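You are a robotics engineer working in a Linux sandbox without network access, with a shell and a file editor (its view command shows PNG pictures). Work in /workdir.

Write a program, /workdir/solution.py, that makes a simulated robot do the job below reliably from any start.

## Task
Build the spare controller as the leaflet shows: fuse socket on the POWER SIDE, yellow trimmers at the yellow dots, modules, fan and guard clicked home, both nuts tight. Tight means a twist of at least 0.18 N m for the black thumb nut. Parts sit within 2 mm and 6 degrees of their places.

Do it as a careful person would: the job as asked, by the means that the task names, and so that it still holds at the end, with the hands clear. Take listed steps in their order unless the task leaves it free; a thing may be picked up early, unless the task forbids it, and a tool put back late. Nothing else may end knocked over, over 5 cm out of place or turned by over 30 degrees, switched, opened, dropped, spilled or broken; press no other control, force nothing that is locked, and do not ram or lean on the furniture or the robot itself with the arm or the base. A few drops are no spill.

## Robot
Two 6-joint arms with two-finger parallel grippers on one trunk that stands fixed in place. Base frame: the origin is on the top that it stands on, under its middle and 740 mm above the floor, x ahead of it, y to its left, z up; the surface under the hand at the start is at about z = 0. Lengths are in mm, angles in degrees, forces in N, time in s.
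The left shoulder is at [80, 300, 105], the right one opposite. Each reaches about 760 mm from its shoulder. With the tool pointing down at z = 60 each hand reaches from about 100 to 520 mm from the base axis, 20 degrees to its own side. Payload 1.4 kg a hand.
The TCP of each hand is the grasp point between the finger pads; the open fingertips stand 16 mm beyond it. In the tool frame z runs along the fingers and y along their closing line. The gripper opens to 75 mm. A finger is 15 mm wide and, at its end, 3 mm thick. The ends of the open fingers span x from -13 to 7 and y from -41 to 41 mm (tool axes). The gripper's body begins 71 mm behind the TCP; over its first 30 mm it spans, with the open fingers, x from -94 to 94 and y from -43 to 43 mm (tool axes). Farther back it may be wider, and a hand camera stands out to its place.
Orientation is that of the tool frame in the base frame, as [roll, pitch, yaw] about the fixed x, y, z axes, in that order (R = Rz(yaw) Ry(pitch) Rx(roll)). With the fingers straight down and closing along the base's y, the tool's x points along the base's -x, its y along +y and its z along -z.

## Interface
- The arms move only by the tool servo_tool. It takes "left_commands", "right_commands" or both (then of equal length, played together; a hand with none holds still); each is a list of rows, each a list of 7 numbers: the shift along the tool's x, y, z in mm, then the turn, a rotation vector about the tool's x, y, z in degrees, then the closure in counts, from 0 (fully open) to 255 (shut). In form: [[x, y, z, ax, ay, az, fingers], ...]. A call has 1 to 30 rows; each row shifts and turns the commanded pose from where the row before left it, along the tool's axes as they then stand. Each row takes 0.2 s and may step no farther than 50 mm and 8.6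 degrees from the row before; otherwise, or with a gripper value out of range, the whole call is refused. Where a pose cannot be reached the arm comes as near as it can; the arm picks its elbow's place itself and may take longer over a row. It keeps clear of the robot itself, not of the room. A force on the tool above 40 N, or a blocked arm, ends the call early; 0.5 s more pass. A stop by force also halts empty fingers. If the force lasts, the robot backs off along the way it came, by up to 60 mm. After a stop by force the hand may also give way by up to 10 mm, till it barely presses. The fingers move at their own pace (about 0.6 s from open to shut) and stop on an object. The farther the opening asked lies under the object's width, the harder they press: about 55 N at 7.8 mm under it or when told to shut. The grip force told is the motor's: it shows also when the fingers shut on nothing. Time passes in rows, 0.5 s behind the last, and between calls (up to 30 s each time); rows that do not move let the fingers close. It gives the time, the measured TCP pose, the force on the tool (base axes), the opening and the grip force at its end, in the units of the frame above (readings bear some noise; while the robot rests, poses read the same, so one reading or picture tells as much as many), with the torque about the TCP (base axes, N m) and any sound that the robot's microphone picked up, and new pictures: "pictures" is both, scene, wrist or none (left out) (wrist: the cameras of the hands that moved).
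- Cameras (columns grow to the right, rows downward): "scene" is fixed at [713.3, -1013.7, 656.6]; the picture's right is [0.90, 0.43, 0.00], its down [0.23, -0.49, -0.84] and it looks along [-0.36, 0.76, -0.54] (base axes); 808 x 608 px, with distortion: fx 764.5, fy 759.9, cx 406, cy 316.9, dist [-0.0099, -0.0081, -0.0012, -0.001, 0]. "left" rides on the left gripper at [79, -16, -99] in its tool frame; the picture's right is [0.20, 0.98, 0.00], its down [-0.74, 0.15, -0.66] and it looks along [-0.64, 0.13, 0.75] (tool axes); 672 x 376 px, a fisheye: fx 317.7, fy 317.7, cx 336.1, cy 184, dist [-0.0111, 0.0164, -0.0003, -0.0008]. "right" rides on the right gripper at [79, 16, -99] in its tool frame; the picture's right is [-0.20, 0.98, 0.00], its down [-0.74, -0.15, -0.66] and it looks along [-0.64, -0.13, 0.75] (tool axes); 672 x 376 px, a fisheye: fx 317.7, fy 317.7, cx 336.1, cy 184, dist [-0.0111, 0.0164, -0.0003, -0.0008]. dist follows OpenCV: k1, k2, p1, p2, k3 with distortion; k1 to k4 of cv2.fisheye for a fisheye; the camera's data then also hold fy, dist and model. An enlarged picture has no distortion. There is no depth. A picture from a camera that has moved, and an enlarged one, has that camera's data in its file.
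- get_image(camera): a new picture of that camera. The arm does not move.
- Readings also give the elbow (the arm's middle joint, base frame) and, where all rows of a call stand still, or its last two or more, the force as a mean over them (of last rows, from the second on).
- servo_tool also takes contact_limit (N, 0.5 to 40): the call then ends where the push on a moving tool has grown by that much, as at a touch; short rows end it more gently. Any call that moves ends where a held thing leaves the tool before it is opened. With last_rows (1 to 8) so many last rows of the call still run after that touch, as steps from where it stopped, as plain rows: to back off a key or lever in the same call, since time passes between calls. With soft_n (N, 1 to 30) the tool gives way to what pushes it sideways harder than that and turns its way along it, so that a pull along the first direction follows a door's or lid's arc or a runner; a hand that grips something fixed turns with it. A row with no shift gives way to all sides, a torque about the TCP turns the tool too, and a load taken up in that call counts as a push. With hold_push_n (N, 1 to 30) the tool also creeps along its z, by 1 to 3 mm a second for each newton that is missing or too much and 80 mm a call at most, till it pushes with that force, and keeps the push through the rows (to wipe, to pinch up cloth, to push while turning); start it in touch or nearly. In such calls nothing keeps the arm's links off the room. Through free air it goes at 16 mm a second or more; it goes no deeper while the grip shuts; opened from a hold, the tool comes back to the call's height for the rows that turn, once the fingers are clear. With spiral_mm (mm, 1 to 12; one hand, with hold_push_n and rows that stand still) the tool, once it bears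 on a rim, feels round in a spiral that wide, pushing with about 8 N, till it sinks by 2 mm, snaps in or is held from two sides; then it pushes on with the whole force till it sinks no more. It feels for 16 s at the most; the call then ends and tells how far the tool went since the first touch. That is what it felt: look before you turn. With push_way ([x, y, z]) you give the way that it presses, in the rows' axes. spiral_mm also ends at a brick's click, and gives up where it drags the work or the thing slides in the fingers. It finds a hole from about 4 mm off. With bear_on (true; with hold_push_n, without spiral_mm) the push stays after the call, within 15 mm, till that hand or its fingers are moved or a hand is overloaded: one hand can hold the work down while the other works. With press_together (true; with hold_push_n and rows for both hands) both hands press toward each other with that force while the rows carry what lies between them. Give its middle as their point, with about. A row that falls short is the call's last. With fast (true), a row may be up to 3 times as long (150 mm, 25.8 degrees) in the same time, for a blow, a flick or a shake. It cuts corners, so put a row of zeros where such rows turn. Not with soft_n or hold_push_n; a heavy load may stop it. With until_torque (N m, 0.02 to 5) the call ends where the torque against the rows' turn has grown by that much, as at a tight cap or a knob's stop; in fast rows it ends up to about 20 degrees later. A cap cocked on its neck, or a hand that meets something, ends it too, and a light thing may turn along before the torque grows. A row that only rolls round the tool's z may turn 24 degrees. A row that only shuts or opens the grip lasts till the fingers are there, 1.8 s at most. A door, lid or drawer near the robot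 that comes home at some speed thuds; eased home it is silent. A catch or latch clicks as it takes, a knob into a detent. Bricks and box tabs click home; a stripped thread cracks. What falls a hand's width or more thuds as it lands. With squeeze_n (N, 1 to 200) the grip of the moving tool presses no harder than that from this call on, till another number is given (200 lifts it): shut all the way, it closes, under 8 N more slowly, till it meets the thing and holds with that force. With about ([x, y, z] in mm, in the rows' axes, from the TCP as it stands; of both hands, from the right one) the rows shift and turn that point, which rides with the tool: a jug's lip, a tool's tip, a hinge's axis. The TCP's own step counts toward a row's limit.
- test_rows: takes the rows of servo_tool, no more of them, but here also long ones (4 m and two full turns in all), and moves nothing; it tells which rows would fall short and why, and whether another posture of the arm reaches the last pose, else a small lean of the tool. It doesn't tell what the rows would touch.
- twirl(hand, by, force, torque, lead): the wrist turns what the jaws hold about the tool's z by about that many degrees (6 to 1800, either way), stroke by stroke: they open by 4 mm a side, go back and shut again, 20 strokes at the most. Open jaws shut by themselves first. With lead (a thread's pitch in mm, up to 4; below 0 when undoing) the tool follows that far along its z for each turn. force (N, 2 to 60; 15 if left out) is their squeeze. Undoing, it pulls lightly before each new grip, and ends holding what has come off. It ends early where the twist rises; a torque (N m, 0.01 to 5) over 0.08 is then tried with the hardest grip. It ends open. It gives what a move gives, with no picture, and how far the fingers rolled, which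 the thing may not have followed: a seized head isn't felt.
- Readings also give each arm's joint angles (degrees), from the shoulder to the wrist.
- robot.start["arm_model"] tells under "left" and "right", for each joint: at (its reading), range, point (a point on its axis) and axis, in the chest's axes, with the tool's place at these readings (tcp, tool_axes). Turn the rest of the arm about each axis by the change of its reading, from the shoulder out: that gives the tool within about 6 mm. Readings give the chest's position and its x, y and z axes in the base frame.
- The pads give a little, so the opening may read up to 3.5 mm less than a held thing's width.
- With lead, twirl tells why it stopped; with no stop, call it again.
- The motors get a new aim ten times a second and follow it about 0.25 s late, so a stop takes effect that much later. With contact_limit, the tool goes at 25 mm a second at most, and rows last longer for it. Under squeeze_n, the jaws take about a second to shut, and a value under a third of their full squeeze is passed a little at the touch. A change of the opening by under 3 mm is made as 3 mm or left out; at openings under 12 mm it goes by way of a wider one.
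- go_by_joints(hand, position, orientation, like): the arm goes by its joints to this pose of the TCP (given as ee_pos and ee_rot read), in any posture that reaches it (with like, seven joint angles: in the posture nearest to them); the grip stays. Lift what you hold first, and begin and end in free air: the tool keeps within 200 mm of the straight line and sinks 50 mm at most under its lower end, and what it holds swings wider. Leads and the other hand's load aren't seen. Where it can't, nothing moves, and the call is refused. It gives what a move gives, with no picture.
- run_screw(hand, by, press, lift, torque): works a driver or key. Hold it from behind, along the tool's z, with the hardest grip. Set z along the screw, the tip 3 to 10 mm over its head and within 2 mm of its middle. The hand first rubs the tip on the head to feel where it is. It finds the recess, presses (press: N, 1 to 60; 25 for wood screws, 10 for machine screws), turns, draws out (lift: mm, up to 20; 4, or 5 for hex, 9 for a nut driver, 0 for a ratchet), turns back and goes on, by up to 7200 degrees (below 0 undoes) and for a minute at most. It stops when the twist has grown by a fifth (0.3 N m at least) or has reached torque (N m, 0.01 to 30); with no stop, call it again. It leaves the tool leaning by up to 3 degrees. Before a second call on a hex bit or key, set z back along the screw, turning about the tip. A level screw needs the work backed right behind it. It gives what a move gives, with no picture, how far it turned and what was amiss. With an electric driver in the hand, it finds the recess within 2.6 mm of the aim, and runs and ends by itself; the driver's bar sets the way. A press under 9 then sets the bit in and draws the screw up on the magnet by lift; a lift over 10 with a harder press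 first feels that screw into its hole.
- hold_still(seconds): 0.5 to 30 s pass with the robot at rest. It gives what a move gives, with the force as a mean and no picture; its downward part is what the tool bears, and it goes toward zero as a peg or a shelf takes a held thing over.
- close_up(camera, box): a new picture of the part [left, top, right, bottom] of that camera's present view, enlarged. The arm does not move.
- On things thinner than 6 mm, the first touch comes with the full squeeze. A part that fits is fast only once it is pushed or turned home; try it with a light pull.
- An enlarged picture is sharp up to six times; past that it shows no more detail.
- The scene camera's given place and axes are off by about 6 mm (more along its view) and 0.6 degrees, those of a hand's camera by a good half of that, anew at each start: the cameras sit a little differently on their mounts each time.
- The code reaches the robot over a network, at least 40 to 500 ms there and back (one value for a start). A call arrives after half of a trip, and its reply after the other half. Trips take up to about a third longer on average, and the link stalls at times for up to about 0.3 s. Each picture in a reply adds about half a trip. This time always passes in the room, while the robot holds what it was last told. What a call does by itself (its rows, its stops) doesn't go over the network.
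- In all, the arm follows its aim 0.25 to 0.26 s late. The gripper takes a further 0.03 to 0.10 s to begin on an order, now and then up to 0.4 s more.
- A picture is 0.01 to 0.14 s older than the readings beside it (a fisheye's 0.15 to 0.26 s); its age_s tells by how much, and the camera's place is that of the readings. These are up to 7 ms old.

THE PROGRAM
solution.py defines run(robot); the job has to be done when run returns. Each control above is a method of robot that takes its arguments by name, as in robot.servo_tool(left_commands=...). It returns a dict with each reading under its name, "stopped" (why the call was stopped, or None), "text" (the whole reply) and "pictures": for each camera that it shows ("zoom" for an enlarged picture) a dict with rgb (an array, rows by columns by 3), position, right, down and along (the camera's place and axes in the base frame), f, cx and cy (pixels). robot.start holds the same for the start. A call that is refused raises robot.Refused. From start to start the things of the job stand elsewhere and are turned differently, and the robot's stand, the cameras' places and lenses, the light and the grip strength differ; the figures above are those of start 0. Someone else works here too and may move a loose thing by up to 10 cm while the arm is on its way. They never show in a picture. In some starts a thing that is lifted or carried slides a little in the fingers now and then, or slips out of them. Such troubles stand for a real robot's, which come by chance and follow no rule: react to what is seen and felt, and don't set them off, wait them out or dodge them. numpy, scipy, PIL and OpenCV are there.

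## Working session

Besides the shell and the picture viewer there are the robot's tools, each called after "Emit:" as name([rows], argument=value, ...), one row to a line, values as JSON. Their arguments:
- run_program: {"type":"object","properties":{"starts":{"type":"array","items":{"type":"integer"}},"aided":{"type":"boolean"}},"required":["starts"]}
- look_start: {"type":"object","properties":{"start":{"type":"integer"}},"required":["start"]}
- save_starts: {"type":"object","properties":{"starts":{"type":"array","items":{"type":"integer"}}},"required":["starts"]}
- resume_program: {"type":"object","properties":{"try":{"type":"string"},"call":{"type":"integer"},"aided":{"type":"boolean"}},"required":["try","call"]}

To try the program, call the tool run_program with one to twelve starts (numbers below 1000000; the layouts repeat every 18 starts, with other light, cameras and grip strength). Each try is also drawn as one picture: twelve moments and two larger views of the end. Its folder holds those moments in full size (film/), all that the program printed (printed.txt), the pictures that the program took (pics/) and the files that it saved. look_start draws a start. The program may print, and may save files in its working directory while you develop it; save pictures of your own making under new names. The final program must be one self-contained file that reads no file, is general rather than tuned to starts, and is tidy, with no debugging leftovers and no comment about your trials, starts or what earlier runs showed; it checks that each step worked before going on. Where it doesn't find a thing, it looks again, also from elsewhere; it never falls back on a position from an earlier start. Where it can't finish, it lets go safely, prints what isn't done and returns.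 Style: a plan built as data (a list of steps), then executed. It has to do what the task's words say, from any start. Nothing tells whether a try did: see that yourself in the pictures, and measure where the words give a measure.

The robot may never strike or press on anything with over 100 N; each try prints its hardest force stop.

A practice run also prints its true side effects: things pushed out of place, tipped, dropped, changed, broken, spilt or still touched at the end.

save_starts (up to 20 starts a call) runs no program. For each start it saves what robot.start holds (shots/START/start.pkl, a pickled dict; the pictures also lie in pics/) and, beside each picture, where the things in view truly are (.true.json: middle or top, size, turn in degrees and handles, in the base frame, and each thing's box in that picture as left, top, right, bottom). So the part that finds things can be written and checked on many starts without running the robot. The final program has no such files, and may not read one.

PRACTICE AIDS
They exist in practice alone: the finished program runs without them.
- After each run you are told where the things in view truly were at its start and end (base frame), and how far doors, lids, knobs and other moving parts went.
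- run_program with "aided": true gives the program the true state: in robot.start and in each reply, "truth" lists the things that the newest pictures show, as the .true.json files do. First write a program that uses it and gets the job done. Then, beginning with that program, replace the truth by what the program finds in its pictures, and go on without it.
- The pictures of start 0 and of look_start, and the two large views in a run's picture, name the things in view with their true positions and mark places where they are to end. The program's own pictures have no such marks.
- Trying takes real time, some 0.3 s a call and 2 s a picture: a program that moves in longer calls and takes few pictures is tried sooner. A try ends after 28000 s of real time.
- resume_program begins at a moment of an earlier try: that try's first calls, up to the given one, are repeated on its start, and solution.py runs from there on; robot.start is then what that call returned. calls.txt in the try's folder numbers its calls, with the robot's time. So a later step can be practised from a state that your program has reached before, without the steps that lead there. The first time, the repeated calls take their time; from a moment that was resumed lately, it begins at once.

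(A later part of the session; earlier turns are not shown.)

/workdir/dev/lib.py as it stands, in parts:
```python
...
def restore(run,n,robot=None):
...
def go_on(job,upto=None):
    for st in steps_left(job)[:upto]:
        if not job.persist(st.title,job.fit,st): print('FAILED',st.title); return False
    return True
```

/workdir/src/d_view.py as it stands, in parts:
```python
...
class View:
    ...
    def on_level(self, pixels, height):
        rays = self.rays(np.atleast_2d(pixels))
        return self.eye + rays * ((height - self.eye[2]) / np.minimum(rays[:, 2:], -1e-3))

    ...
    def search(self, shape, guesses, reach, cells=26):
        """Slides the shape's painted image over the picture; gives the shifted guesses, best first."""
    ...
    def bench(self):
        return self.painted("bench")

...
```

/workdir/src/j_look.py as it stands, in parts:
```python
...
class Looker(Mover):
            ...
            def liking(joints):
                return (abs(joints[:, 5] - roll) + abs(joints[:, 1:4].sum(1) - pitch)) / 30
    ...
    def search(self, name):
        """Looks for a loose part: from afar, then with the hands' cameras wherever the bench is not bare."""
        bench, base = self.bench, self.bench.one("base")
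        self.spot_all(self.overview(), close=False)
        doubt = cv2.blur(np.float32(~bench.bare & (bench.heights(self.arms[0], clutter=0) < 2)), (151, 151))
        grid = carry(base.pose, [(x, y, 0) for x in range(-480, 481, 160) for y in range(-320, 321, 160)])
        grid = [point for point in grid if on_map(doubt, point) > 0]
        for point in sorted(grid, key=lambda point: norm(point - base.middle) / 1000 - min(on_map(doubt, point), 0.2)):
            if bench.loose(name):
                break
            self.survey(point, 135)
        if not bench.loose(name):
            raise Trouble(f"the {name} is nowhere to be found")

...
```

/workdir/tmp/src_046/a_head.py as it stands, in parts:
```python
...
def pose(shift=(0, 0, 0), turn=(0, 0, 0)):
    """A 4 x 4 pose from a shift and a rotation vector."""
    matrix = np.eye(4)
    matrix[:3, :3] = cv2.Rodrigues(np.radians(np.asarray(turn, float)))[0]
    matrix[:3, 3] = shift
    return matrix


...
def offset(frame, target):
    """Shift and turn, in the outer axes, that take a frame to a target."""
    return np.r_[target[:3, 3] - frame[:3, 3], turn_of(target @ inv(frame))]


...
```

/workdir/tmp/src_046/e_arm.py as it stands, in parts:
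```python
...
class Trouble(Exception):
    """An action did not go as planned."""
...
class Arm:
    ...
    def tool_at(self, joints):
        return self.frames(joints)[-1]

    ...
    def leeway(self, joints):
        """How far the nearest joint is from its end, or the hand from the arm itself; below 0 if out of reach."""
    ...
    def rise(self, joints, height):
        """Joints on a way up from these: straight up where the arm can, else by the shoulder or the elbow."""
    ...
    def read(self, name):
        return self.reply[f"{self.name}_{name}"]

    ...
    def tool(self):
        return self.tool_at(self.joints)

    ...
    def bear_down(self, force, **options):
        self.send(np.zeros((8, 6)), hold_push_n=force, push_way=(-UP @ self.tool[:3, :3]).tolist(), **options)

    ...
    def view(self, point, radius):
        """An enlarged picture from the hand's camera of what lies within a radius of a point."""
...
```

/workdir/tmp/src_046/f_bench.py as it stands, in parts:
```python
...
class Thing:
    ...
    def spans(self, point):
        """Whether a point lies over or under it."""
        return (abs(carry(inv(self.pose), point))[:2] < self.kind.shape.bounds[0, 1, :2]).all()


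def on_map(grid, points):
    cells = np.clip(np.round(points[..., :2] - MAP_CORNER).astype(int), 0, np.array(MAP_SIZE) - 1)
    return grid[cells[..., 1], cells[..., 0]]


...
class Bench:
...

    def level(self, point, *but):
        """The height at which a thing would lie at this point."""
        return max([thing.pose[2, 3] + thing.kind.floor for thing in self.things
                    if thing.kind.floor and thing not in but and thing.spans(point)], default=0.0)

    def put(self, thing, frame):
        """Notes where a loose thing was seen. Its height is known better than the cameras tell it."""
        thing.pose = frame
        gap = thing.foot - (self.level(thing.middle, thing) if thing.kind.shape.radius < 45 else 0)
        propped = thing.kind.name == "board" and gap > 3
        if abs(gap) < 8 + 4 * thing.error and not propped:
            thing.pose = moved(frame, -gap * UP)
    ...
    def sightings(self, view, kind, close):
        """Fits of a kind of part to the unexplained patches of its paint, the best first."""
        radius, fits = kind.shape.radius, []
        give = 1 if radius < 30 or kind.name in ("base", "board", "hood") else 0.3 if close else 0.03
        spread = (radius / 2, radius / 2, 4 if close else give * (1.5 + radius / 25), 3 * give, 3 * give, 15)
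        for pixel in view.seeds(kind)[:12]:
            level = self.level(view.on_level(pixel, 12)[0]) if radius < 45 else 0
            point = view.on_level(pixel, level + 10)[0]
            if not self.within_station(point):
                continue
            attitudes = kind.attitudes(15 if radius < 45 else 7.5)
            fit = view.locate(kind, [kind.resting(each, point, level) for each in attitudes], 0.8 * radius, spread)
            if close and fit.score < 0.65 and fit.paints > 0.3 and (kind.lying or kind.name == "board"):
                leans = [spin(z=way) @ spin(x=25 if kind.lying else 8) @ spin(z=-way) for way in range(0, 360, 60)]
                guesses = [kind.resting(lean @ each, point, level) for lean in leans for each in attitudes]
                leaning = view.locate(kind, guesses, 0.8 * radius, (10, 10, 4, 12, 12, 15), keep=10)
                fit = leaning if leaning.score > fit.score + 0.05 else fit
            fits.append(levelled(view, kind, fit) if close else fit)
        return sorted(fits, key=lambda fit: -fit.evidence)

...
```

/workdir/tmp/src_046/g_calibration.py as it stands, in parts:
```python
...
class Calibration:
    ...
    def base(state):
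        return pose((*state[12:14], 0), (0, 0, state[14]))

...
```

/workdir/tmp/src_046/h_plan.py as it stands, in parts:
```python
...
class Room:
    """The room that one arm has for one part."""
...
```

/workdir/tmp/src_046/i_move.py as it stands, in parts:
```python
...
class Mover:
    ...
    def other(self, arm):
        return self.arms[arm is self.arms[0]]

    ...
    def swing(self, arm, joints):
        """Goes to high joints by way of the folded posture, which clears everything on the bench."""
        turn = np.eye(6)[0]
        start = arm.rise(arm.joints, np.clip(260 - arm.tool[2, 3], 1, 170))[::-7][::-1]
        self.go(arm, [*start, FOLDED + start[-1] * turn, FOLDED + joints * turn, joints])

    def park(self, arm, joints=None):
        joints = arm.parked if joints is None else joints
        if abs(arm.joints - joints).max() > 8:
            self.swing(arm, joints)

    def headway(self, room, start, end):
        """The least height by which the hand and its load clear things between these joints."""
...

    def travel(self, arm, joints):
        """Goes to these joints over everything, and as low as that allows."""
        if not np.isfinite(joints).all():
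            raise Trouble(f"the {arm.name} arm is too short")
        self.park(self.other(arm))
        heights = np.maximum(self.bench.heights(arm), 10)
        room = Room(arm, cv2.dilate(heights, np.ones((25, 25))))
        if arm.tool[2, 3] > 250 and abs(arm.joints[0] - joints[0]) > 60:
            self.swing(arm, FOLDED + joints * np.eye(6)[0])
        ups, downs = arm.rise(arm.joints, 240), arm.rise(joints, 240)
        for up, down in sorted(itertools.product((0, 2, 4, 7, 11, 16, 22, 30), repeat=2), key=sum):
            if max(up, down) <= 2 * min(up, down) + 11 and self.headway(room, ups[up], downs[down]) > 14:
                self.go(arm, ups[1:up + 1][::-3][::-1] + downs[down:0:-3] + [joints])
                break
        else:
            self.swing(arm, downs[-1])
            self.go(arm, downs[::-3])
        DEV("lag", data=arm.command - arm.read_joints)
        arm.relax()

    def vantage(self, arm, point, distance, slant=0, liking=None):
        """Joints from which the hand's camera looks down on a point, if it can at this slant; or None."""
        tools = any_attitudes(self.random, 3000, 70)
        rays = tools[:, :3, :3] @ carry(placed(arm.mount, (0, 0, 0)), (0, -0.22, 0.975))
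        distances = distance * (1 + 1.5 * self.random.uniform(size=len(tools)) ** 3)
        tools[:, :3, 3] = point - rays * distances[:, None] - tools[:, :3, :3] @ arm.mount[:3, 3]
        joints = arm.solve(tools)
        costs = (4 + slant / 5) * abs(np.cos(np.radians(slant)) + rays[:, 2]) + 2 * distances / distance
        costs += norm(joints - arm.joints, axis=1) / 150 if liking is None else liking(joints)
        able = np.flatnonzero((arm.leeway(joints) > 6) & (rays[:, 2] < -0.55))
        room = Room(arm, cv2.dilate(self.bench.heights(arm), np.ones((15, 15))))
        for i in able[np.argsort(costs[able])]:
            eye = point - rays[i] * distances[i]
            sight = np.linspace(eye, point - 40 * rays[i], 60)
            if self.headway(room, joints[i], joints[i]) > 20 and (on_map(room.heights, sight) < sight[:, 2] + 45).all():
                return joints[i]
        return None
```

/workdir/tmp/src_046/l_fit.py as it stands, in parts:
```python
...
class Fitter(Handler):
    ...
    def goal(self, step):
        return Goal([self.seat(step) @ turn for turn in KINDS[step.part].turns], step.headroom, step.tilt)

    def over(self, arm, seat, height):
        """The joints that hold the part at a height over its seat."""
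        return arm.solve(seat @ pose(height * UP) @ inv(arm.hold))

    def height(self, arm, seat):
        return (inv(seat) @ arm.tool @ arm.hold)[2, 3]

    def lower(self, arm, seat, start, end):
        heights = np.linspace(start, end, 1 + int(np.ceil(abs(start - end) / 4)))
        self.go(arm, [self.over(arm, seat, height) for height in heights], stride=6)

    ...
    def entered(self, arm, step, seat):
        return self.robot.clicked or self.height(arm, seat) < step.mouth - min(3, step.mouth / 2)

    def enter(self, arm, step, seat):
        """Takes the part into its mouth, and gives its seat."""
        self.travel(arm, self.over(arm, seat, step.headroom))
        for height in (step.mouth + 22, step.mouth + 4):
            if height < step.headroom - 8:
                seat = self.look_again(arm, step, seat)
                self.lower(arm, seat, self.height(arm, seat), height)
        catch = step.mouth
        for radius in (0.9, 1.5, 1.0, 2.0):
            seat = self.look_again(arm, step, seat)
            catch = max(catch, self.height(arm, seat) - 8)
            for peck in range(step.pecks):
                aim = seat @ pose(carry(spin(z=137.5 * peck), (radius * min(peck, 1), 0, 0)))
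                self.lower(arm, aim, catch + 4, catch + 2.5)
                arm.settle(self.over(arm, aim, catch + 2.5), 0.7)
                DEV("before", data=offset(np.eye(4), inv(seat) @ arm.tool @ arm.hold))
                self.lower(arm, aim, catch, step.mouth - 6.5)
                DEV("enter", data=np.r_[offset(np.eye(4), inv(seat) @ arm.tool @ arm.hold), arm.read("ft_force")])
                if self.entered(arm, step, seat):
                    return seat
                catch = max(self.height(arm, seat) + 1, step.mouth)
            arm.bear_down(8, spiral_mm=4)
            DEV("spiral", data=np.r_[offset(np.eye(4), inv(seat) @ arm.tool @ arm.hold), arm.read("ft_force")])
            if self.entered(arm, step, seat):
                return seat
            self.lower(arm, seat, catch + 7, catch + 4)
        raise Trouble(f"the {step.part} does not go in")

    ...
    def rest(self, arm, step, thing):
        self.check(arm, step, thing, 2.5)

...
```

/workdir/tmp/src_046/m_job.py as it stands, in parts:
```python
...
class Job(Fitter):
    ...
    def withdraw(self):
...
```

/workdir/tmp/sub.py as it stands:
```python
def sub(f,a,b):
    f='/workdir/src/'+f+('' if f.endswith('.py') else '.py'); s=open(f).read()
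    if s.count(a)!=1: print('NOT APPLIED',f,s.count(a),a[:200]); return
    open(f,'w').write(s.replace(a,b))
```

```bash
cd /workdir; cat tmp/rr.py; cat > tmp/d5.py <<'E'
import re,glob,numpy as np
tot=0
for run in sorted(glob.glob('/workdir/runs/04[56]*')):
    t=open(run+'/replies.txt').read().split('--- ')[1:]
    out=[]
    for r in t:
        for h in('left','right'):
            if h+'_commands' not in r.split('\n')[0]: continue
            g=lambda k:eval(re.search(h+'_'+k+r': (.*)',r)[1])
            try:
                if g('finger_force')>10 and g('gripper_width')>2 and g('ee_pos')[2]>200: out.append((int(r.split()[0]),int(g('ee_pos')[2]),g('gripper_width')))
            except Exception as e: pass
    print(run[-12:],out)
E
python tmp/d5.py; grep -v -E ' lag |spot ' runs/046_start96/log.txt | awk '($1>=274 && $1<=284)||($1>=404 && $1<=418)' | cut -c1-160; python tmp/rr.py 046_start96 277 283 | cut -c1-150;  python tmp/rr.py 046_start96 410 415 | cut -c1-150
```

```text
import sys,re
run,a,b=sys.argv[1],int(sys.argv[2]),int(sys.argv[3])
for blk in open(f'/workdir/runs/{run}/replies.txt').read().split('--- ')[1:]:
    n=int(blk.split()[0])
    if a<=n<=b and 'close_up' not in blk[:30]:
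        head=blk.split('\n')[0]; h='left' if 'left' in head else 'right'
        g=lambda k:(re.search(h+'_'+k+r': (.*)',blk) or [0,''])[1].replace(' ','')
        x=[l for l in blk.split('\n')[1:] if not re.match(r'(time_s|(left|right)_[a-z_ ]+:|chest|(left|right) joints allow|stops so far)',l) and l.strip()]
        print(n,head.split()[1][:5],re.sub(r".*commands': |'|push_way.*",'',head)[:22] if 'servo' in head else '',g('ee_pos'),g('joint angles'),g('ft_force'),g('gripper_width'),' '.join(x)[:90])
/045_start72 []
/045_start74 []
/045_start75 [(425, 298, 12.7), (426, 291, 12.7)]
/045_start76 []
/045_start78 []
/045_start80 []
/045_start81 []
/045_start82 [(634, 297, 17.8)]
/045_start84 []
/045_start87 []
/046_start90 [(120, 343, 29.1)]
/046_start91 []
/046_start92 []
/046_start93 []
/046_start94 []
/046_start95 [(212, 342, 22.9), (213, 288, 22.9), (269, 316, 13.0), (772, 296, 20.8), (852, 288, 17.8)]
/046_start96 []
/046_start97 []
/046_start98 []
/046_start99 []
274 sight driver 0.95x0.79/1.00 [-0.55  0.38  0.82  0.28 -0.05  0.3 ]
279 at grip  [ 0.59  0.49  1.27 -0.15 -0.04 -0.04  0.33  0.  ]
281    >  servo_tool stopped in row 1 (left hand): the force on the tool passed its limit at 40 N (the readings are from after the stop); the commanded pose is 
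281 shut  [13.3  14.2  -0.83 -1.5  -2.4  -0.38  0.3  -0.04]
284 hold driver 0.96x0.72/0.71 [ 0.72 -0.11 -3.   -1.13 -0.26  0.54 13.3 ]
284 CHECKPOINT driver 4 held  [wall 830 cpu 148 mem 305] t=556
406 sight radio 0.92x0.85/1.00 [ 1.21 -1.38  1.75 -0.28 -1.87 -0.26]
411 at grip  [-0.05 -0.13 -1.13 -0.55  0.12  0.02  2.34 -0.01]
413    >  servo_tool stopped in row 1 (left hand): the force on the tool passed its limit at 40 N (the readings are from after the stop); the commanded pose is 
413 shut  [12.2  12.4   0.45  0.47 -0.34  0.23 -0.15  0.02]
416 hold radio 0.89x0.82/0.60 [-0.7  -0.03 -2.12  0.41 -0.93  0.05 12.2 ]
416 CHECKPOINT radio held  [wall 1174 cpu 213 mem 305] t=808
277 servo 2} [175.2,568.5,48.3] [-58.3,4.5,0.0,117.7,57.5,89.9,-99.6] [-0.6,-1.7,0.5] 30.6 
278 servo 2} [176.8,570.4,52.6] [-58.0,3.8,0.0,117.5,57.2,90.3,-99.5] [0.1,1.5,1.5] 30.6 
279 servo 6} [175.2,568.5,33.3] [-58.1,5.2,0.0,120.6,53.3,90.2,-99.5] [0.7,0.9,0.9] 30.6 
280 servo 1} [174.6,567.0,32.7] [-58.2,5.3,0.0,120.6,53.6,89.9,-99.6] [-1.1,-1.1,1.0] 30.6 
281 servo 1} [176.6,570.5,37.0] [-58.2,5.0,0.0,119.9,53.7,90.1,-99.6] [-0.9,0.0,0.0] 13.3 stopped in row 1 (left hand): the force on the tool passed i
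282 go_by  [176.8,570.6,37.0] [-58.2,5.0,0.0,120.0,53.6,90.1,-99.6] [-0.4,-0.9,-0.7] 13.3 
283 servo 6} [176.6,570.1,77.1] [-58.2,2.5,0.0,113.0,63.2,90.1,-99.5] [-0.5,-0.6,-2.1] 13.3 
410 servo 2} [201.2,610.2,48.6] [-68.7,24.4,0.0,92.2,61.7,87.9,16.8] [1.1,2.1,0.2] 28.6 
411 servo 5} [200.6,608.9,32.4] [-68.6,25.1,0.0,95.0,58.2,88.0,16.8] [0.3,-0.2,0.7] 28.6 
412 servo 1} [199.8,607.9,29.8] [-68.7,25.8,0.0,94.7,58.8,87.9,16.8] [-1.1,-2.4,0.1] 28.6 
413 servo 1} [200.1,608.3,31.6] [-68.7,25.7,0.0,94.5,58.9,87.9,16.8] [-0.6,-0.7,0.5] 12.2 stopped in row 1 (left hand): the force on the tool passed i
414 go_by  [199.9,608.2,31.7] [-68.7,25.7,0.0,94.5,59.0,87.9,16.8] [-0.5,-0.8,-0.4] 12.2 
415 servo 6} [199.4,607.4,71.3] [-68.8,23.4,0.0,88.4,67.1,88.1,16.9] [0.4,1.6,-0.8] 12.2 
```

```bash
cd /workdir; cat > tmp/d6.py <<'E'
import sys; sys.path.insert(0,'/workdir/dev')
from lib import *
job=restore('046_start90',119)
arm=job.arms[1]; step=PLAN[0]; goal=job.goal(step)
joints=job.over(arm,goal.poses[0],step.headroom)
print(arm.joints,joints)
heights=np.maximum(job.bench.heights(arm),10); room=Room(arm,cv2.dilate(heights,np.ones((25,25))))
ups,downs=arm.rise(arm.joints,240),arm.rise(joints,240)
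print([int(arm.tool_at(u)[2,3]) for u in ups]); print([int(arm.tool_at(u)[2,3]) for u in downs])
for up in (0,2,4,7,11,16,22,30):
    print(up,[ (round(float(job.headway(room,ups[up],downs[d]))),round(float(arm.leeway(np.linspace(ups[up],downs[d],30)).min()),1)) for d in (0,2,4,7,11,16,22,30)])
E
python tmp/d6.py; grep -n "class Room" -A48 src/h_plan.py
```

```text
[  35.47  -23.88  137.6    70.98  -14.93 -104.85] [ 17.81   8.44 100.14  58.05  -6.93 -25.1 ]
[57, 65, 73, 81, 89, 97, 105, 113, 121, 129, 136, 144, 152, 160, 168, 176, 184, 192, 200, 208, 208, 208, 208, 208, 208, 208, 208, 208, 208, 208, 208]
[100, 108, 116, 124, 132, 140, 148, 156, 164, 172, 180, 188, 196, 204, 212, 220, 228, 236, 244, 252, 260, 268, 276, 284, 292, 300, 308, 316, 324, 331, 339]
0 [(-104, 13.0), (-104, 13.0), (-104, 13.0), (-104, 13.0), (-104, 10.6), (-104, 2.2), (-104, 2.2), (-104, 2.2)]
2 [(-88, 13.0), (-88, 13.0), (-88, 13.0), (-88, 13.0), (-88, 10.6), (-88, 2.2), (-88, 2.2), (-88, 2.2)]
4 [(-72, 10.5), (-72, 10.5), (-72, 10.5), (-72, 10.5), (-72, 10.5), (-72, 2.2), (-72, 2.2), (-72, 2.2)]
7 [(-48, 5.1), (-48, 5.1), (-48, 5.1), (-48, 5.1), (-48, 5.1), (-48, 2.2), (-48, 2.2), (-48, 2.2)]
11 [(-26, 1.6), (-26, 1.6), (-26, 1.6), (-26, 1.6), (-26, 1.6), (-26, 1.6), (-26, 1.6), (-26, 1.6)]
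16 [(-12, 1.6), (-12, 1.6), (-12, 1.6), (-12, 1.6), (-12, 1.6), (-12, 1.6), (-12, 1.6), (-12, 1.6)]
22 [(13, 1.6), (13, 1.6), (13, 1.6), (13, 1.6), (13, 1.6), (13, 1.6), (13, 1.6), (13, 1.6)]
30 [(13, 1.6), (13, 1.6), (13, 1.6), (13, 1.6), (13, 1.6), (13, 1.6), (13, 1.6), (13, 1.6)]
66:class Room:
67-    """The room that one arm has for one part."""
68-    arm: Arm
69-    heights: np.ndarray
70-
71-    def clearance(self, frames, points, normals, slack=0.0):
72-        """How far the points stay over everything, in each of these frames."""
73-        low = (normals @ frames[:, 2, :3].T).min(1) < -0.03
74-        points, slack = points[low], np.broadcast_to(slack, low.shape)[low]
75-        worlds = (carry(frames[first:first + 16], points) for first in range(0, len(frames), 16))
76-        return np.concatenate([(world[..., 2] - on_map(self.heights, world) - slack).min(1) for world in worlds])
77-
78-    def unbarred(self, tools, width, gap):
79-        """Whether the fingertips, so far from a part of this width, meet nothing else as they shut."""
80-        points = FINGER_TIP + np.outer(np.outer(both(1), width / 2 + np.linspace(1, gap, 5)), (0, 1, 0))
81-        return self.clearance(tools, points, np.tile(UP, (len(points), 1))) > 0
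82-
83-    def costs(self, tools, opening, headroom=0.0):
84-        """What it costs to come down to each of these tool poses; endless where the arm cannot."""
85-        leeway = self.arm.leeway(self.arm.solve(tools))
86-        if headroom:
87-            leeway = np.minimum(leeway, self.arm.leeway(self.arm.solve(moved(tools, headroom * UP))) + 2)
88-        costs, able = np.full(len(tools), np.inf), leeway > 3
89-        if able.any():
90-            clear = self.clearance(tools[able], *hand_skin(self.arm.side, round(opening)))
91-            cost = 0.02 * np.maximum(15 - leeway[able], 0) + 0.002 * tilt_of(tools[able])
92-            costs[able] = np.where(clear > 0, cost, np.inf)
93-        return costs
94-
95-    def table(self, frames, grips, gap, headroom=0.0):
96-        """The costs of all grips on a part in each of these frames, which differ only in place and yaw."""
97-        costs = np.full((len(frames), len(grips)), np.inf)
98-        for number, grip in enumerate(grips):
99-            tool = frames[0] @ grip.pose
100-            if abs(tool[2, 1]) < 0.6 and tilt_of(tool) < 62:
101-                costs[:, number] = self.costs(frames @ grip.pose, grip.width + 2 * gap, headroom)
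102-                if gap > GAP:
103-                    costs[~self.unbarred(frames @ grip.pose, grip.width, gap), number] = np.inf
104-        return costs
105-
106-
107-@dataclass
108-class Goal:
109-    """Where a part is to go, and how it may be held on the way down to there."""
110-    poses: list
111-    headroom: float
112-    tilt: float
113-
114-    def costs(self, room, grips, give=0.0):
```

```bash
cd /workdir; ls runs/046_start95/c runs/045_start75/c runs/045_start82/c | tr '\n' ' '; grep -v -E ' lag |spot ' runs/046_start95/log.txt | awk '($1>=205 && $1<=216)||($1>=262 && $1<=272)||($1>=766 && $1<=775)||($1>=846 && $1<=855)' | cut -c1-130; cat >> tmp/d6.py <<'E'
for m in (13,5):
    room=Room(arm,cv2.dilate(heights,np.ones((m,m))))
    print(m)
    for up in (0,2,4,7,11,16,22,30):
        print(up,[ round(float(job.headway(room,ups[up],downs[d]))) for d in (0,2,4,7,11,16,22,30)])
E
python tmp/d6.py | tail -18
```

```text
runs/045_start75/c: 1013.pkl 1098.pkl 1113.pkl 1144.pkl 1232.pkl 170.pkl 186.pkl 219.pkl 236.pkl 298.pkl 315.pkl 32.pkl 350.pkl 366.pkl 449.pkl 466.pkl 513.pkl 530.pkl 566.pkl 582.pkl 696.pkl 709.pkl 74.pkl 745.pkl 818.pkl 889.pkl 911.pkl 915.pkl 928.pkl 93.pkl 944.pkl 95.pkl 957.pkl 973.pkl 985.pkl 998.pkl  runs/045_start82/c: 1012.pkl 1098.pkl 115.pkl 131.pkl 188.pkl 201.pkl 257.pkl 271.pkl 304.pkl 318.pkl 32.pkl 372.pkl 386.pkl 465.pkl 479.pkl 555.pkl 571.pkl 64.pkl 712.pkl 727.pkl 742.pkl 781.pkl 785.pkl 797.pkl 81.pkl 811.pkl 826.pkl 83.pkl 839.pkl 853.pkl 867.pkl 951.pkl 964.pkl  runs/046_start95/c: 1010.pkl 1022.pkl 1037.pkl 1054.pkl 106.pkl 1073.pkl 1095.pkl 1181.pkl 1196.pkl 123.pkl 125.pkl 1258.pkl 1345.pkl 179.pkl 195.pkl 268.pkl 286.pkl 32.pkl 324.pkl 341.pkl 498.pkl 515.pkl 576.pkl 592.pkl 674.pkl 692.pkl 798.pkl 812.pkl 922.pkl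 939.pkl 954.pkl 973.pkl 977.pkl 995.pkl 205 sight driver 0.91x0.88/1.00 [-0.28  4.04  2.5  -0.15  0.53  0.21]
207 at grip  [ 0.42  1.69 -0.41  0.05 -0.03 -0.03 13.14 -0.22]
209 shut  [23.  24.1  0.2  1.5  0.   0.2 -0.   0. ]
211 hold driver 0.93x0.89/0.86 [ 1.  -0.2 -1.   0.1  1.4  0.4 22.9]
211 set down  [166.2  56.    9.    1.   13.    2.6   0.   -0.1]
216 hold driver 0.95x0.87/0.87 [ 0.5  0.7 -0.4 -0.3  0.2  0.  22.9]
264 at grip  [ 0.23  0.22 -1.29  0.05  0.02 -0.05  0.1  -0.  ]
266 shut  [13.   14.2  -0.26 -0.98 -0.2  -0.02 -0.1  -0.15]
268 hold driver 0.95x0.72/0.77 [ 0.33  0.27 -0.29 -0.12  0.25 -0.01 13.  ]
268 CHECKPOINT driver 2 held  [wall 867 cpu 165 mem 306] t=619
272 hold driver 0.95x0.87/0.75 [-0.06 -0.74 -0.29  0.31 -0.38  0.13 13.  ]
767 at grip  [-1.1 -0.7 -2.5 -0.2 -0.1 -0.1 34.1  0.6]
769 shut  [20.8 22.  -0.  -1.8 -0.2 -0.2  0.  -0.1]
771 hold terminal block 0.97x0.97/0.82 [ 2.  -0.2  1.7 -0.2  4.2  0.7 20.8]
771 set down  [132.9  21.7   0.6   8.   53.1   2.1   0.    1. ]
775 hold terminal block 0.94x0.92/0.85 [ 1.1 -0.2 -0.5 -0.5 -1.1 -0.4 20.8]
847 at grip  [-0.3 -1.2 -0.3  0.1  0.2  0.  44.9 -0.7]
849 shut  [17.8  19.   -0.34 -0.67 -0.69 -0.32  0.19 -0.17]
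851 hold fuse 0.93x0.85/0.80 [-0.6  -0.6  -0.57 -0.37 -1.06 -0.1  17.8 ]
851 set down  [102.9  57.8   0.3  -7.   38.7   2.1   0.    1. ]
855 hold fuse 0.85x0.82/0.79 [-0.55 -0.35  1.02 -0.63  0.21 -0.49 17.8 ]
13
0 [-7, -1, 6, 15, 25, 25, 25, 25]
2 [3, 9, 16, 26, 40, 41, 41, 41]
4 [13, 19, 26, 35, 49, 57, 57, 57]
7 [14, 30, 40, 50, 64, 81, 81, 81]
11 [14, 30, 46, 70, 95, 104, 104, 104]
16 [-10, -10, -10, -10, -10, -10, -10, -10]
22 [14, 30, 46, 70, 100, 100, 100, 100]
30 [14, 30, 46, 70, 100, 100, 100, 100]
5
0 [-6, 1, 8, 18, 25, 25, 25, 25]
2 [4, 10, 17, 28, 40, 41, 41, 41]
4 [13, 20, 27, 37, 52, 57, 57, 57]
7 [14, 30, 40, 51, 66, 81, 81, 81]
11 [14, 30, 46, 70, 95, 104, 104, 104]
16 [7, 7, 7, 7, 7, 7, 7, 7]
22 [14, 30, 46, 70, 102, 106, 106, 106]
30 [14, 30, 46, 70, 102, 106, 106, 106]
```

```bash
cd /workdir; grep -E 'TROUBLE|blocked' runs/046_start90/log.txt | cut -c1-260 | head; for n in $(grep -E 'blocked' runs/046_start90/log.txt | grep -v TROUBLE | awk '{print $1}' | head -2); do python tmp/rr.py 046_start90 $((n-3)) $((n+1)) | cut -c1-200; done; grep -l blocked runs/04[3-6]*/log.txt
```

```text
37 TROUBLE board  the driver is not where it was @ persist>fit>clear_way>take>pick>reach_for>sight
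121 TROUBLE board  the right arm was stopped: stopped in row 6 (right hand): the held thing left the tool; the commanded pose is now the measured one @ persist>fit>offer>enter>travel>go
269 TROUBLE board  the board is nowhere to be found @ persist>fit>fetch>find>search
413 TROUBLE board  the board is nowhere to be found @ persist>fit>fetch>find>search
535 TROUBLE board  the board is nowhere to be found @ persist>fit>fetch>find>search
658 TROUBLE board  the board is nowhere to be found @ persist>fit>fetch>find>search
788 TROUBLE board  the board is nowhere to be found @ persist>fit>fetch>find>search
910    >  servo_tool the left upper arm leant on something, up to 45 N | hardest press of base, trunk or arm so far: 44 N | stopped in row 8 (left hand): the arm was blocked (upper arm on something outside); the commanded pose is now the measured one STOPPED s
910 TROUBLE board  the left arm was stopped: stopped in row 8 (left hand): the arm was blocked (upper arm on something outside); the commanded pose is now the measured one @ persist>fit>fetch>find>search>survey>face>travel>park>swing>go
914    >  servo_tool the left upper arm leant on something, up to 42 N | hardest press of base, trunk or arm so far: 46 N | stopped in row 6 (left hand): the arm was blocked (upper arm on something outside); the commanded pose is now the measured one STOPPED s
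907 servo 13} [0.9,121.5,105.8] [60.9,-21.3,0.0,142.8,58.1,41.5,29.0] [0.0,-0.1,1.0] 74.7 
908 go_by  [0.5,122.4,105.1] [60.8,-21.3,0.0,142.9,58.3,41.5,28.9] [0.6,-1.0,-0.1] 74.7 
910 servo 30} [-14.1,146.9,233.8] [61.0,-37.5,0.0,120.0,83.3,41.5,29.7] [2.7,-2.1,1.1] 74.7 the left upper arm leant on something, up to 45 N hardest press of base, trunk or arm so f
911 servo 1} [-13.7,148.6,233.4] [60.7,-37.8,0.0,120.0,83.9,41.6,28.7] [-0.4,-1.0,0.2] 74.7 the left upper arm leant on something, up to 13 N hardest press of base, trunk or arm so f
911 servo 1} [-13.7,148.6,233.4] [60.7,-37.8,0.0,120.0,83.9,41.6,28.7] [-0.4,-1.0,0.2] 74.7 the left upper arm leant on something, up to 13 N hardest press of base, trunk or arm so f
912 servo 1} [-13.7,148.6,233.4] [60.7,-37.8,0.0,120.0,83.9,41.6,28.7] [-0.2,-0.4,0.2] 74.7 hardest press of base, trunk or arm so far: 44 N
913 go_by  [-13.5,148.3,233.3] [60.7,-37.7,0.0,120.0,83.8,41.6,28.6] [0.4,-0.2,0.7] 74.7 hardest press of base, trunk or arm so far: 44 N
914 servo 7} [-16.4,154.2,242.1] [60.1,-39.4,0.0,118.5,85.7,41.4,28.6] [0.3,-1.6,0.6] 74.7 the left upper arm leant on something, up to 42 N hardest press of base, trunk or arm so f
915 servo 1} [-15.9,154.3,241.8] [60.0,-39.4,0.0,118.5,85.8,41.4,28.1] [-0.3,-1.4,0.8] 74.7 the left upper arm leant on something, up to 6 N hardest press of base, trunk or arm so fa
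runs/046_start90/log.txt
```

```bash
cd /workdir; cat > tmp/d7.py <<'E'
import re,glob,numpy as np
for run in sorted(glob.glob('/workdir/runs/04[456]*')):
    t=open(run+'/replies.txt').read()
    o=[]
    for h in('left','right'):
        J=np.array([eval(x) for x in re.findall(h+r'_joint angles: (.*)',t)])
        i=J[:,1].argmin(); o.append(f'{h} {J[i,1]:.0f} @ {-J[i,0]:.0f} n<-30:{(J[:,1]<-30).sum()}')
    print(run[-12:],int(run.split('start')[1])%18,o)
E
python tmp/d7.py; ls runs/046_start90 runs/046_start90/film | head -30
```

```text
/044_start54 0 ['left -21 @ 43 n<-30:0', 'right -39 @ 67 n<-30:8']
/044_start55 1 ['left -1 @ 136 n<-30:0', 'right -47 @ 32 n<-30:25']
/044_start56 2 ['left 0 @ 134 n<-30:0', 'right -20 @ -16 n<-30:0']
/044_start57 3 ['left -37 @ 45 n<-30:12', 'right -22 @ 33 n<-30:0']
/044_start58 4 ['left -0 @ 135 n<-30:0', 'right 0 @ 135 n<-30:0']
/044_start59 5 ['left -46 @ -3 n<-30:2', 'right -32 @ -50 n<-30:2']
/044_start60 6 ['left -31 @ 76 n<-30:2', 'right 1 @ 135 n<-30:0']
/044_start61 7 ['left 0 @ 135 n<-30:0', 'right -24 @ 26 n<-30:0']
/044_start66 12 ['left -50 @ 64 n<-30:10', 'right -21 @ 52 n<-30:0']
/044_start67 13 ['left -0 @ 135 n<-30:0', 'right -53 @ -12 n<-30:11']
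/044_start68 14 ['left -22 @ -12 n<-30:0', 'right -40 @ -43 n<-30:4']
/044_start70 16 ['left 0 @ 136 n<-30:0', 'right -41 @ 30 n<-30:6']
/045_start72 0 ['left 0 @ 135 n<-30:0', 'right -20 @ 94 n<-30:0']
/045_start74 2 ['left -0 @ 135 n<-30:0', 'right -34 @ -20 n<-30:4']
/045_start75 3 ['left -37 @ 46 n<-30:10', 'right -23 @ -25 n<-30:0']
/045_start76 4 ['left -51 @ 93 n<-30:6', 'right -0 @ 135 n<-30:0']
/045_start78 6 ['left -33 @ 76 n<-30:2', 'right -1 @ 135 n<-30:0']
/045_start80 8 ['left -24 @ -28 n<-30:0', 'right -48 @ -50 n<-30:24']
/045_start81 9 ['left -1 @ 135 n<-30:0', 'right -38 @ 49 n<-30:5']
/045_start82 10 ['left -41 @ 62 n<-30:2', 'right -20 @ 76 n<-30:0']
/045_start84 12 ['left -38 @ 92 n<-30:4', 'right 0 @ 136 n<-30:0']
/045_start87 15 ['left -6 @ 135 n<-30:0', 'right -43 @ -14 n<-30:2']
/046_start90 0 ['left -52 @ -76 n<-30:17', 'right -50 @ -72 n<-30:31']
/046_start91 1 ['left 0 @ 135 n<-30:0', 'right -46 @ -16 n<-30:14']
/046_start92 2 ['left -21 @ 103 n<-30:0', 'right -40 @ -49 n<-30:6']
/046_start93 3 ['left -46 @ 48 n<-30:6', 'right -22 @ -33 n<-30:0']
/046_start94 4 ['left -41 @ 55 n<-30:4', 'right -21 @ 61 n<-30:0']
/046_start95 5 ['left -37 @ -79 n<-30:7', 'right -54 @ -16 n<-30:24']
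/046_start96 6 ['left -25 @ 58 n<-30:0', 'right -0 @ 135 n<-30:0']
/046_start97 7 ['left 0 @ 135 n<-30:0', 'right -23 @ -7 n<-30:0']
/046_start98 8 ['left 0 @ 135 n<-30:0', 'right -52 @ -24 n<-30:11']
/046_start99 9 ['left -1 @ 135 n<-30:0', 'right -34 @ -57 n<-30:10']
runs/046_start90:
c
calls.txt
film
film.png
log.txt
pics
printed.txt
replies.txt
solution.py
v

runs/046_start90/film:
00_0s.png
01_54s.png
02_167s.png
03_302s.png
04_462s.png
05_723s.png
06_1095s.png
07_1345s.png
08_1578s.png
09_1933s.png
10_2445s.png
11_2876s.png
```

View /workdir/start0/pics/000_scene.png

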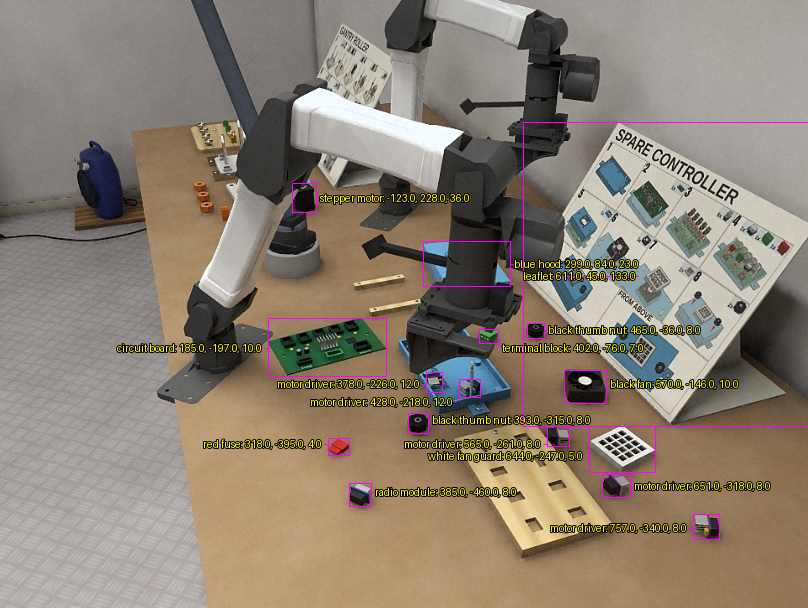

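```bash
cd /workdir; cat > tmp/d7.py <<'E'
import re,glob,numpy as np
A=[]
for run in sorted(glob.glob('/workdir/runs/04[3456]*')):
    t={int(b.split()[0]):b for b in open(run+'/replies.txt').read().split('--- ')[1:]}
    for l in open(run+'/log.txt'):
        if re.match(r'\d+ (shut |touch |touched)',l):
            b=t[int(l.split()[0])]; h='left' if 'left' in b.split('\n')[0] else 'right'
            J=eval(re.search(h+r'_joint angles: (.*)',b)[1]); A.append(J[1])
            if J[1]<-24: print(run[-12:],l[:12],h,J,re.search(h+r'_ee_pos: (.*)',b)[1])
print(len(A),np.percentile(A,[0,1,5,25,50]))
E
python tmp/d7.py
```

```text
/043_start33 591 shut  [2 right [3.2, -29.7, 0.0, 161.1, 10.1, 114.5, 25.9] [289.2, -338.8, 9.7]
/043_start41 75 shut  [13 left [-27.1, -38.5, 0.0, 153.0, 59.2, 89.9, 79.2] [188.1, 316.5, 25.0]
/043_start45 94 shut  [13 right [55.6, -27.6, 0.0, 156.8, 21.1, 131.2, 55.0] [249.0, -170.0, 24.6]
/043_start45 434 shut  [2 right [44.4, -27.3, 0.0, 154.5, 33.7, 134.9, 70.3] [256.3, -230.9, 25.2]
/043_start45 437 shut aga right [45.3, -27.2, 0.0, 154.5, 34.6, 135.0, 71.3] [253.4, -229.9, 24.8]
/044_start54 233 shut  [1 right [-20.3, -25.6, 0.0, 156.9, 15.0, 50.4, -43.7] [300.6, -301.0, 24.8]
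/044_start54 409 touch  [ right [-11.6, -29.9, 0.0, 156.4, 15.9, 67.6, -30.8] [299.4, -305.7, 26.2]
/044_start55 118 shut  [1 right [17.6, -41.2, 0.0, 163.9, 20.1, 53.7, -39.1] [221.2, -169.1, 22.3]
/044_start55 191 shut  [1 right [-2.5, -32.5, 0.0, 161.8, 8.9, 61.4, -28.7] [292.5, -248.9, 21.7]
/044_start55 629 touch  [ right [3.1, -40.4, 0.0, 154.6, 26.6, 115.0, 28.3] [276.9, -339.7, 54.7]
/044_start57 268 shut  [1 left [27.7, -31.1, 0.0, 161.4, 20.0, 56.3, -38.8] [198.2, 149.1, 3.9]
/044_start67 299 shut  [1 right [11.9, -48.8, 0.0, 164.7, 26.9, 116.7, 33.0] [246.7, -315.1, 17.6]
/045_start81 180 shut  [1 right [55.8, -27.0, 0.0, 156.4, 21.3, 131.0, 55.6] [248.6, -167.7, 24.2]
/046_start91 139 shut  [1 right [18.0, -42.0, 0.0, 163.8, 21.2, 53.4, -39.5] [217.6, -168.2, 23.6]
/046_start95 83 shut  [13 left [10.8, -28.6, 0.0, 148.4, 50.2, 95.0, -66.3] [227.4, 323.5, 31.4]
/046_start95 408 shut  [2 right [37.9, -33.2, 0.0, 151.4, 54.0, 90.6, -60.8] [188.1, -251.3, 22.6]
/046_start98 138 shut  [1 right [-15.9, -33.2, 0.0, 158.0, 36.1, 42.7, -71.1] [247.7, -255.6, 25.1]
/046_start99 116 shut  [1 right [55.1, -27.5, 0.0, 156.7, 20.8, 130.6, 55.2] [249.5, -169.1, 23.9]
/046_start99 568 touch  [ right [-28.3, -26.6, 0.0, 156.2, 25.8, 38.2, -61.7] [283.1, -299.0, 33.7]
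1815 [-48.8   -25.334 -12.9     5.4    21.9  ]
```

```bash
cd /workdir/tmp; cat > e3.py <<'E'
from sub import sub
sub('i_move','''    def travel(self, arm, joints):
        """Goes to these joints over everything, and as low as that allows."""
        if not np.isfinite(joints).all():
            raise Trouble(f"the {arm.name} arm is too short")
        self.park(self.other(arm))
        heights = np.maximum(self.bench.heights(arm), 10)
        room = Room(arm, cv2.dilate(heights, np.ones((25, 25))))
        if arm.tool[2, 3] > 250 and abs(arm.joints[0] - joints[0]) > 60:
            self.swing(arm, FOLDED + joints * np.eye(6)[0])
        ups, downs = arm.rise(arm.joints, 240), arm.rise(joints, 240)
        for up, down in sorted(itertools.product((0, 2, 4, 7, 11, 16, 22, 30), repeat=2), key=sum):
            if max(up, down) <= 2 * min(up, down) + 11 and self.headway(room, ups[up], downs[down]) > 14:
                self.go(arm, ups[1:up + 1][::-3][::-1] + downs[down:0:-3] + [joints])
                break
        else:
            self.swing(arm, downs[-1])
            self.go(arm, downs[::-3])
''','''    def low_way(self, arm, ups, downs):
        """The lowest clear path that goes up from one place, over, and down to another; or None."""
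        heights = np.maximum(self.bench.heights(arm), 10)
        for margin, levels in ((12, (0, 2, 4, 7, 11)), (5, (0, 2, 4, 7, 11)), (12, (4, 7, 11, 16, 22, 30))):
            room = Room(arm, cv2.dilate(heights, np.ones((2 * margin + 1,) * 2)))
            for up, down in sorted(itertools.product(levels, repeat=2), key=sum):
                if self.headway(room, ups[up], downs[down]) > 14:
                    return ups[1:up + 1][::-3][::-1] + downs[down:0:-3] + downs[:1]
        return None

    def travel(self, arm, joints):
        """Goes to these joints over everything, and as low as that allows."""
        if not np.isfinite(joints).all():
            raise Trouble(f"the {arm.name} arm is too short")
        self.park(self.other(arm))
        if arm.tool[2, 3] > 250 and abs(arm.joints[0] - joints[0]) > 60:
            self.swing(arm, FOLDED + joints * np.eye(6)[0])
        downs = arm.rise(joints, 240)
        path = self.low_way(arm, arm.rise(arm.joints, 240), downs)
        if path is None:
            self.swing(arm, downs[-1])
        self.go(arm, path or downs[::-3])
''')
sub('i_move','''        costs += norm(joints - arm.joints, axis=1) / 150 if liking is None else liking(joints)
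''','''        costs += norm(joints - arm.joints, axis=1) / 150 if liking is None else liking(joints)
        costs += np.maximum(-12 - joints[:, 1], 0) / 6      # the room behind the elbow is not charted
''')
sub('j_look','''        grid = [point for point in grid if on_map(doubt, point) > 0]''','''        grid = [point for point in grid if point[0] > 60 and on_map(doubt, point) > 0]''')
sub('l_fit','''            arm.bear_down(8, spiral_mm=4)
            DEV("spiral", data=np.r_[offset(np.eye(4), inv(seat) @ arm.tool @ arm.hold), arm.read("ft_force")])
            if self.entered(arm, step, seat):
                return seat
            self.lower(arm, seat, catch + 7, catch + 4)
''','''            if self.feel(arm, step, seat):
                return seat
            self.lower(arm, seat, catch + 7, catch + 4)
''')
sub('l_fit','''    def enter(self, arm, step, seat):''','''    def feel(self, arm, step, seat):
        """Feels round for the mouth for as long as the part sinks; tells whether it is in."""
        before = np.inf
        while not self.entered(arm, step, seat) and self.height(arm, seat) < before - 5:
            before = self.height(arm, seat)
            arm.bear_down(8, spiral_mm=4)
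            DEV("spiral", data=np.r_[offset(np.eye(4), inv(seat) @ arm.tool @ arm.hold), arm.read("ft_force")])
        return self.entered(arm, step, seat)

    def enter(self, arm, step, seat):''')
sub('f_bench','''    def level(self, point, *but):
        """The height at which a thing would lie at this point."""
        return max([thing.pose[2, 3] + thing.kind.floor for thing in self.things
                    if thing.kind.floor and thing not in but and thing.spans(point)], default=0.0)

    def put(self, thing, frame):
        """Notes where a loose thing was seen. Its height is known better than the cameras tell it."""
        thing.pose = frame
        gap = thing.foot - (self.level(thing.middle, thing) if thing.kind.shape.radius < 45 else 0)
        propped = thing.kind.name == "board" and gap > 3
''','''    def level(self, kind, point):
        """The height at which a kind of thing would lie at this point."""
        if kind.shape.radius > 45:
            return RIM * any(base.spans(point) for base in self.all("base"))
        return max([thing.pose[2, 3] + thing.kind.floor for thing in self.things
                    if thing.kind.floor and thing.spans(point)], default=0.0)

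    def put(self, thing, frame):
        """Notes where a loose thing was seen. Its height is known better than the cameras tell it."""
        thing.pose = frame
        level = self.level(thing.kind, thing.middle)
        gap = thing.foot - level
        propped = thing.kind.name == "board" and (gap > 3 or level > 0)
''')
sub('f_bench','''            level = self.level(view.on_level(pixel, 12)[0]) if radius < 45 else 0
''','''            level = self.level(kind, view.on_level(pixel, 12)[0])
''')
E
python e3.py; cd ..; grep -n "level(" src/*.py | grep -v on_level; grep -h -E 'TROUBLE.*(left the tool|slipped)' runs/04*/log.txt | sed -E 's/^[0-9]+ TROUBLE //; s/  the (left|right) arm was stopped.*@/ DROP/; s/persist>fit>//; s/ [0-9] / /' | sort | uniq -c | sort -rn
```

```text
src/f_bench.py:88:    def level(self, kind, point):
src/f_bench.py:98:        level = self.level(thing.kind, thing.middle)
      7 driver  the driver has slipped @ fetch>take>pick>sense_hold
      3 fuse DROP fetch>put_aside>set_down>travel>go
      3 driver DROP fetch>put_aside>set_down>travel>go
      2 radio  the radio has slipped @ fetch>take>pick>sense_hold
      2 guard  the guard has slipped @ fetch>take>pick>sense_hold
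      2 fuse  the fuse has slipped @ fetch>take>pick>sense_hold
      1 terminal block DROP fetch>take>pick>lift>go
      1 terminal block DROP fetch>put_aside>set_down>travel>go
      1 radio DROP offer>enter>travel>go
      1 radio DROP fetch>take>pick>lift>go
      1 radio DROP fetch>put_aside>set_down>travel>go
      1 nut DROP persist>recover>put_aside>set_down>travel>go
      1 nut  the nut has slipped @ offer>enter>look_again>sense_hold
      1 nut  the nut has slipped @ fetch>take>pick>sense_hold
      1 hood DROP fetch>put_aside>set_down>travel>go
      1 fuse DROP fetch>take>pick>lift>go
      1 driver DROP offer>enter>travel>go
      1 driver DROP fetch>take>pick>lift>go
      1 board DROP persist>recover>put_aside>set_down>travel>go
      1 board DROP offer>enter>travel>go
      1 board DROP fetch>take>pick>lift>go
      1 board DROP clear_way>put_aside>set_down>travel>go
      1 board  the driver has slipped @ clear_way>take>pick>sense_hold
```

```bash
cd /workdir; cat dev/full.py; cat > solution.py <<'E'
import sys; sys.path.insert(0,'/workdir/dev')
import lib
def run(robot):
    job=lib.restore('046_start92',165,robot)
    arm,thing=job.offered
    try:
        job.rest(arm,lib.PLAN[0],thing); print('check passed')
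    except lib.Trouble as e: print(e)
    job.offered=None
    lib.go_on(job,2); job.withdraw()
E
```

```text
import sys; sys.path.insert(0,'/workdir/dev')
import lib
def run(robot):
    lib.run(lib.Counted(robot))
    lib.DEV('END',data=f'maxrss {__import__("resource").getrusage(0).ru_maxrss//1024} MB wall {lib.time.time()-lib.T0:.0f} cpu {lib.time.process_time():.0f}')
```

Emit:
resume_program(try="046_start92", call=165)

```text
start 92: the program ran to its end; ended at 3045 s after 1124 calls; force stops 0; side effects: none; picture: runs/047_start92/film.png
truly, at the start (base frame, mm): circuit board middle [143.0, -91.0, 16.0], turned 161.0 degrees; blue hood middle [296.0, 50.0, 23.0], turned -52.0 degrees; motor driver middle [429.0, -450.0, 8.0], turned 23.0 degrees; motor driver middle [671.0, -261.0, 8.0], turned 119.0 degrees; motor driver middle [651.0, -349.0, 8.0], turned -81.0 degrees; motor driver middle [306.0, -196.0, 8.0], turned -9.0 degrees; motor driver middle [345.0, -298.0, 8.0], turned 34.0 degrees; red fuse middle [506.0, -180.0, 4.0], turned 121.0 degrees; terminal block middle [290.0, -271.0, 7.0], turned 2.0 degrees; radio module middle [511.0, -587.0, 8.0], turned 111.0 degrees; black fan middle [635.0, -211.0, 10.0], turned -153.0 degrees; white fan guard middle [682.0, -441.0, 5.0], turned -52.0 degrees; black thumb nut middle [419.0, -53.0, 8.0], turned -29.0 degrees; black thumb nut middle [577.0, -123.0, 8.0], turned 17.0 degrees; leaflet middle [617.0, 36.0, 133.0], turned -46.0 degrees; l-shaped letter middle [718.0, -562.0, 9.0], turned 125.0 degrees
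truly, at the end (base frame, mm): circuit board middle [384.0, -180.0, 20.0], turned -45.0 degrees; blue hood middle [296.0, 50.0, 23.0], turned -52.0 degrees; motor driver middle [429.0, -450.0, 8.0], turned 23.0 degrees; motor driver middle [671.0, -261.0, 8.0], turned 119.0 degrees; motor driver middle [651.0, -349.0, 8.0], turned -81.0 degrees; motor driver middle [306.0, -196.0, 8.0], turned -9.0 degrees; motor driver middle [345.0, -298.0, 8.0], turned 34.0 degrees; red fuse middle [506.0, -180.0, 4.0], turned 121.0 degrees; terminal block middle [290.0, -271.0, 7.0], turned 2.0 degrees; radio module middle [511.0, -587.0, 8.0], turned 111.0 degrees; black fan middle [635.0, -211.0, 10.0], turned -153.0 degrees; white fan guard middle [682.0, -441.0, 5.0], turned -52.0 degrees; black thumb nut middle [419.0, -53.0, 8.0], turned -29.0 degrees; black thumb nut middle [577.0, -123.0, 8.0], turned 17.0 degrees; leaflet middle [-192.0, 558.0, 133.0], turned -45.0 degrees; blue motor plate middle [-211.0, 298.0, 6.0], turned -49.0 degrees
check passed
board: the board is nowhere to be found
board: the board is nowhere to be found
board: the board is nowhere to be found
board: the board is nowhere to be found
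board: the board is nowhere to be found
board: the board is nowhere to be found
board: the board is nowhere to be found
board: the board is nowhere to be found
board: the board is nowhere to be found
board: the board is nowhere to be found
FAILED board
```

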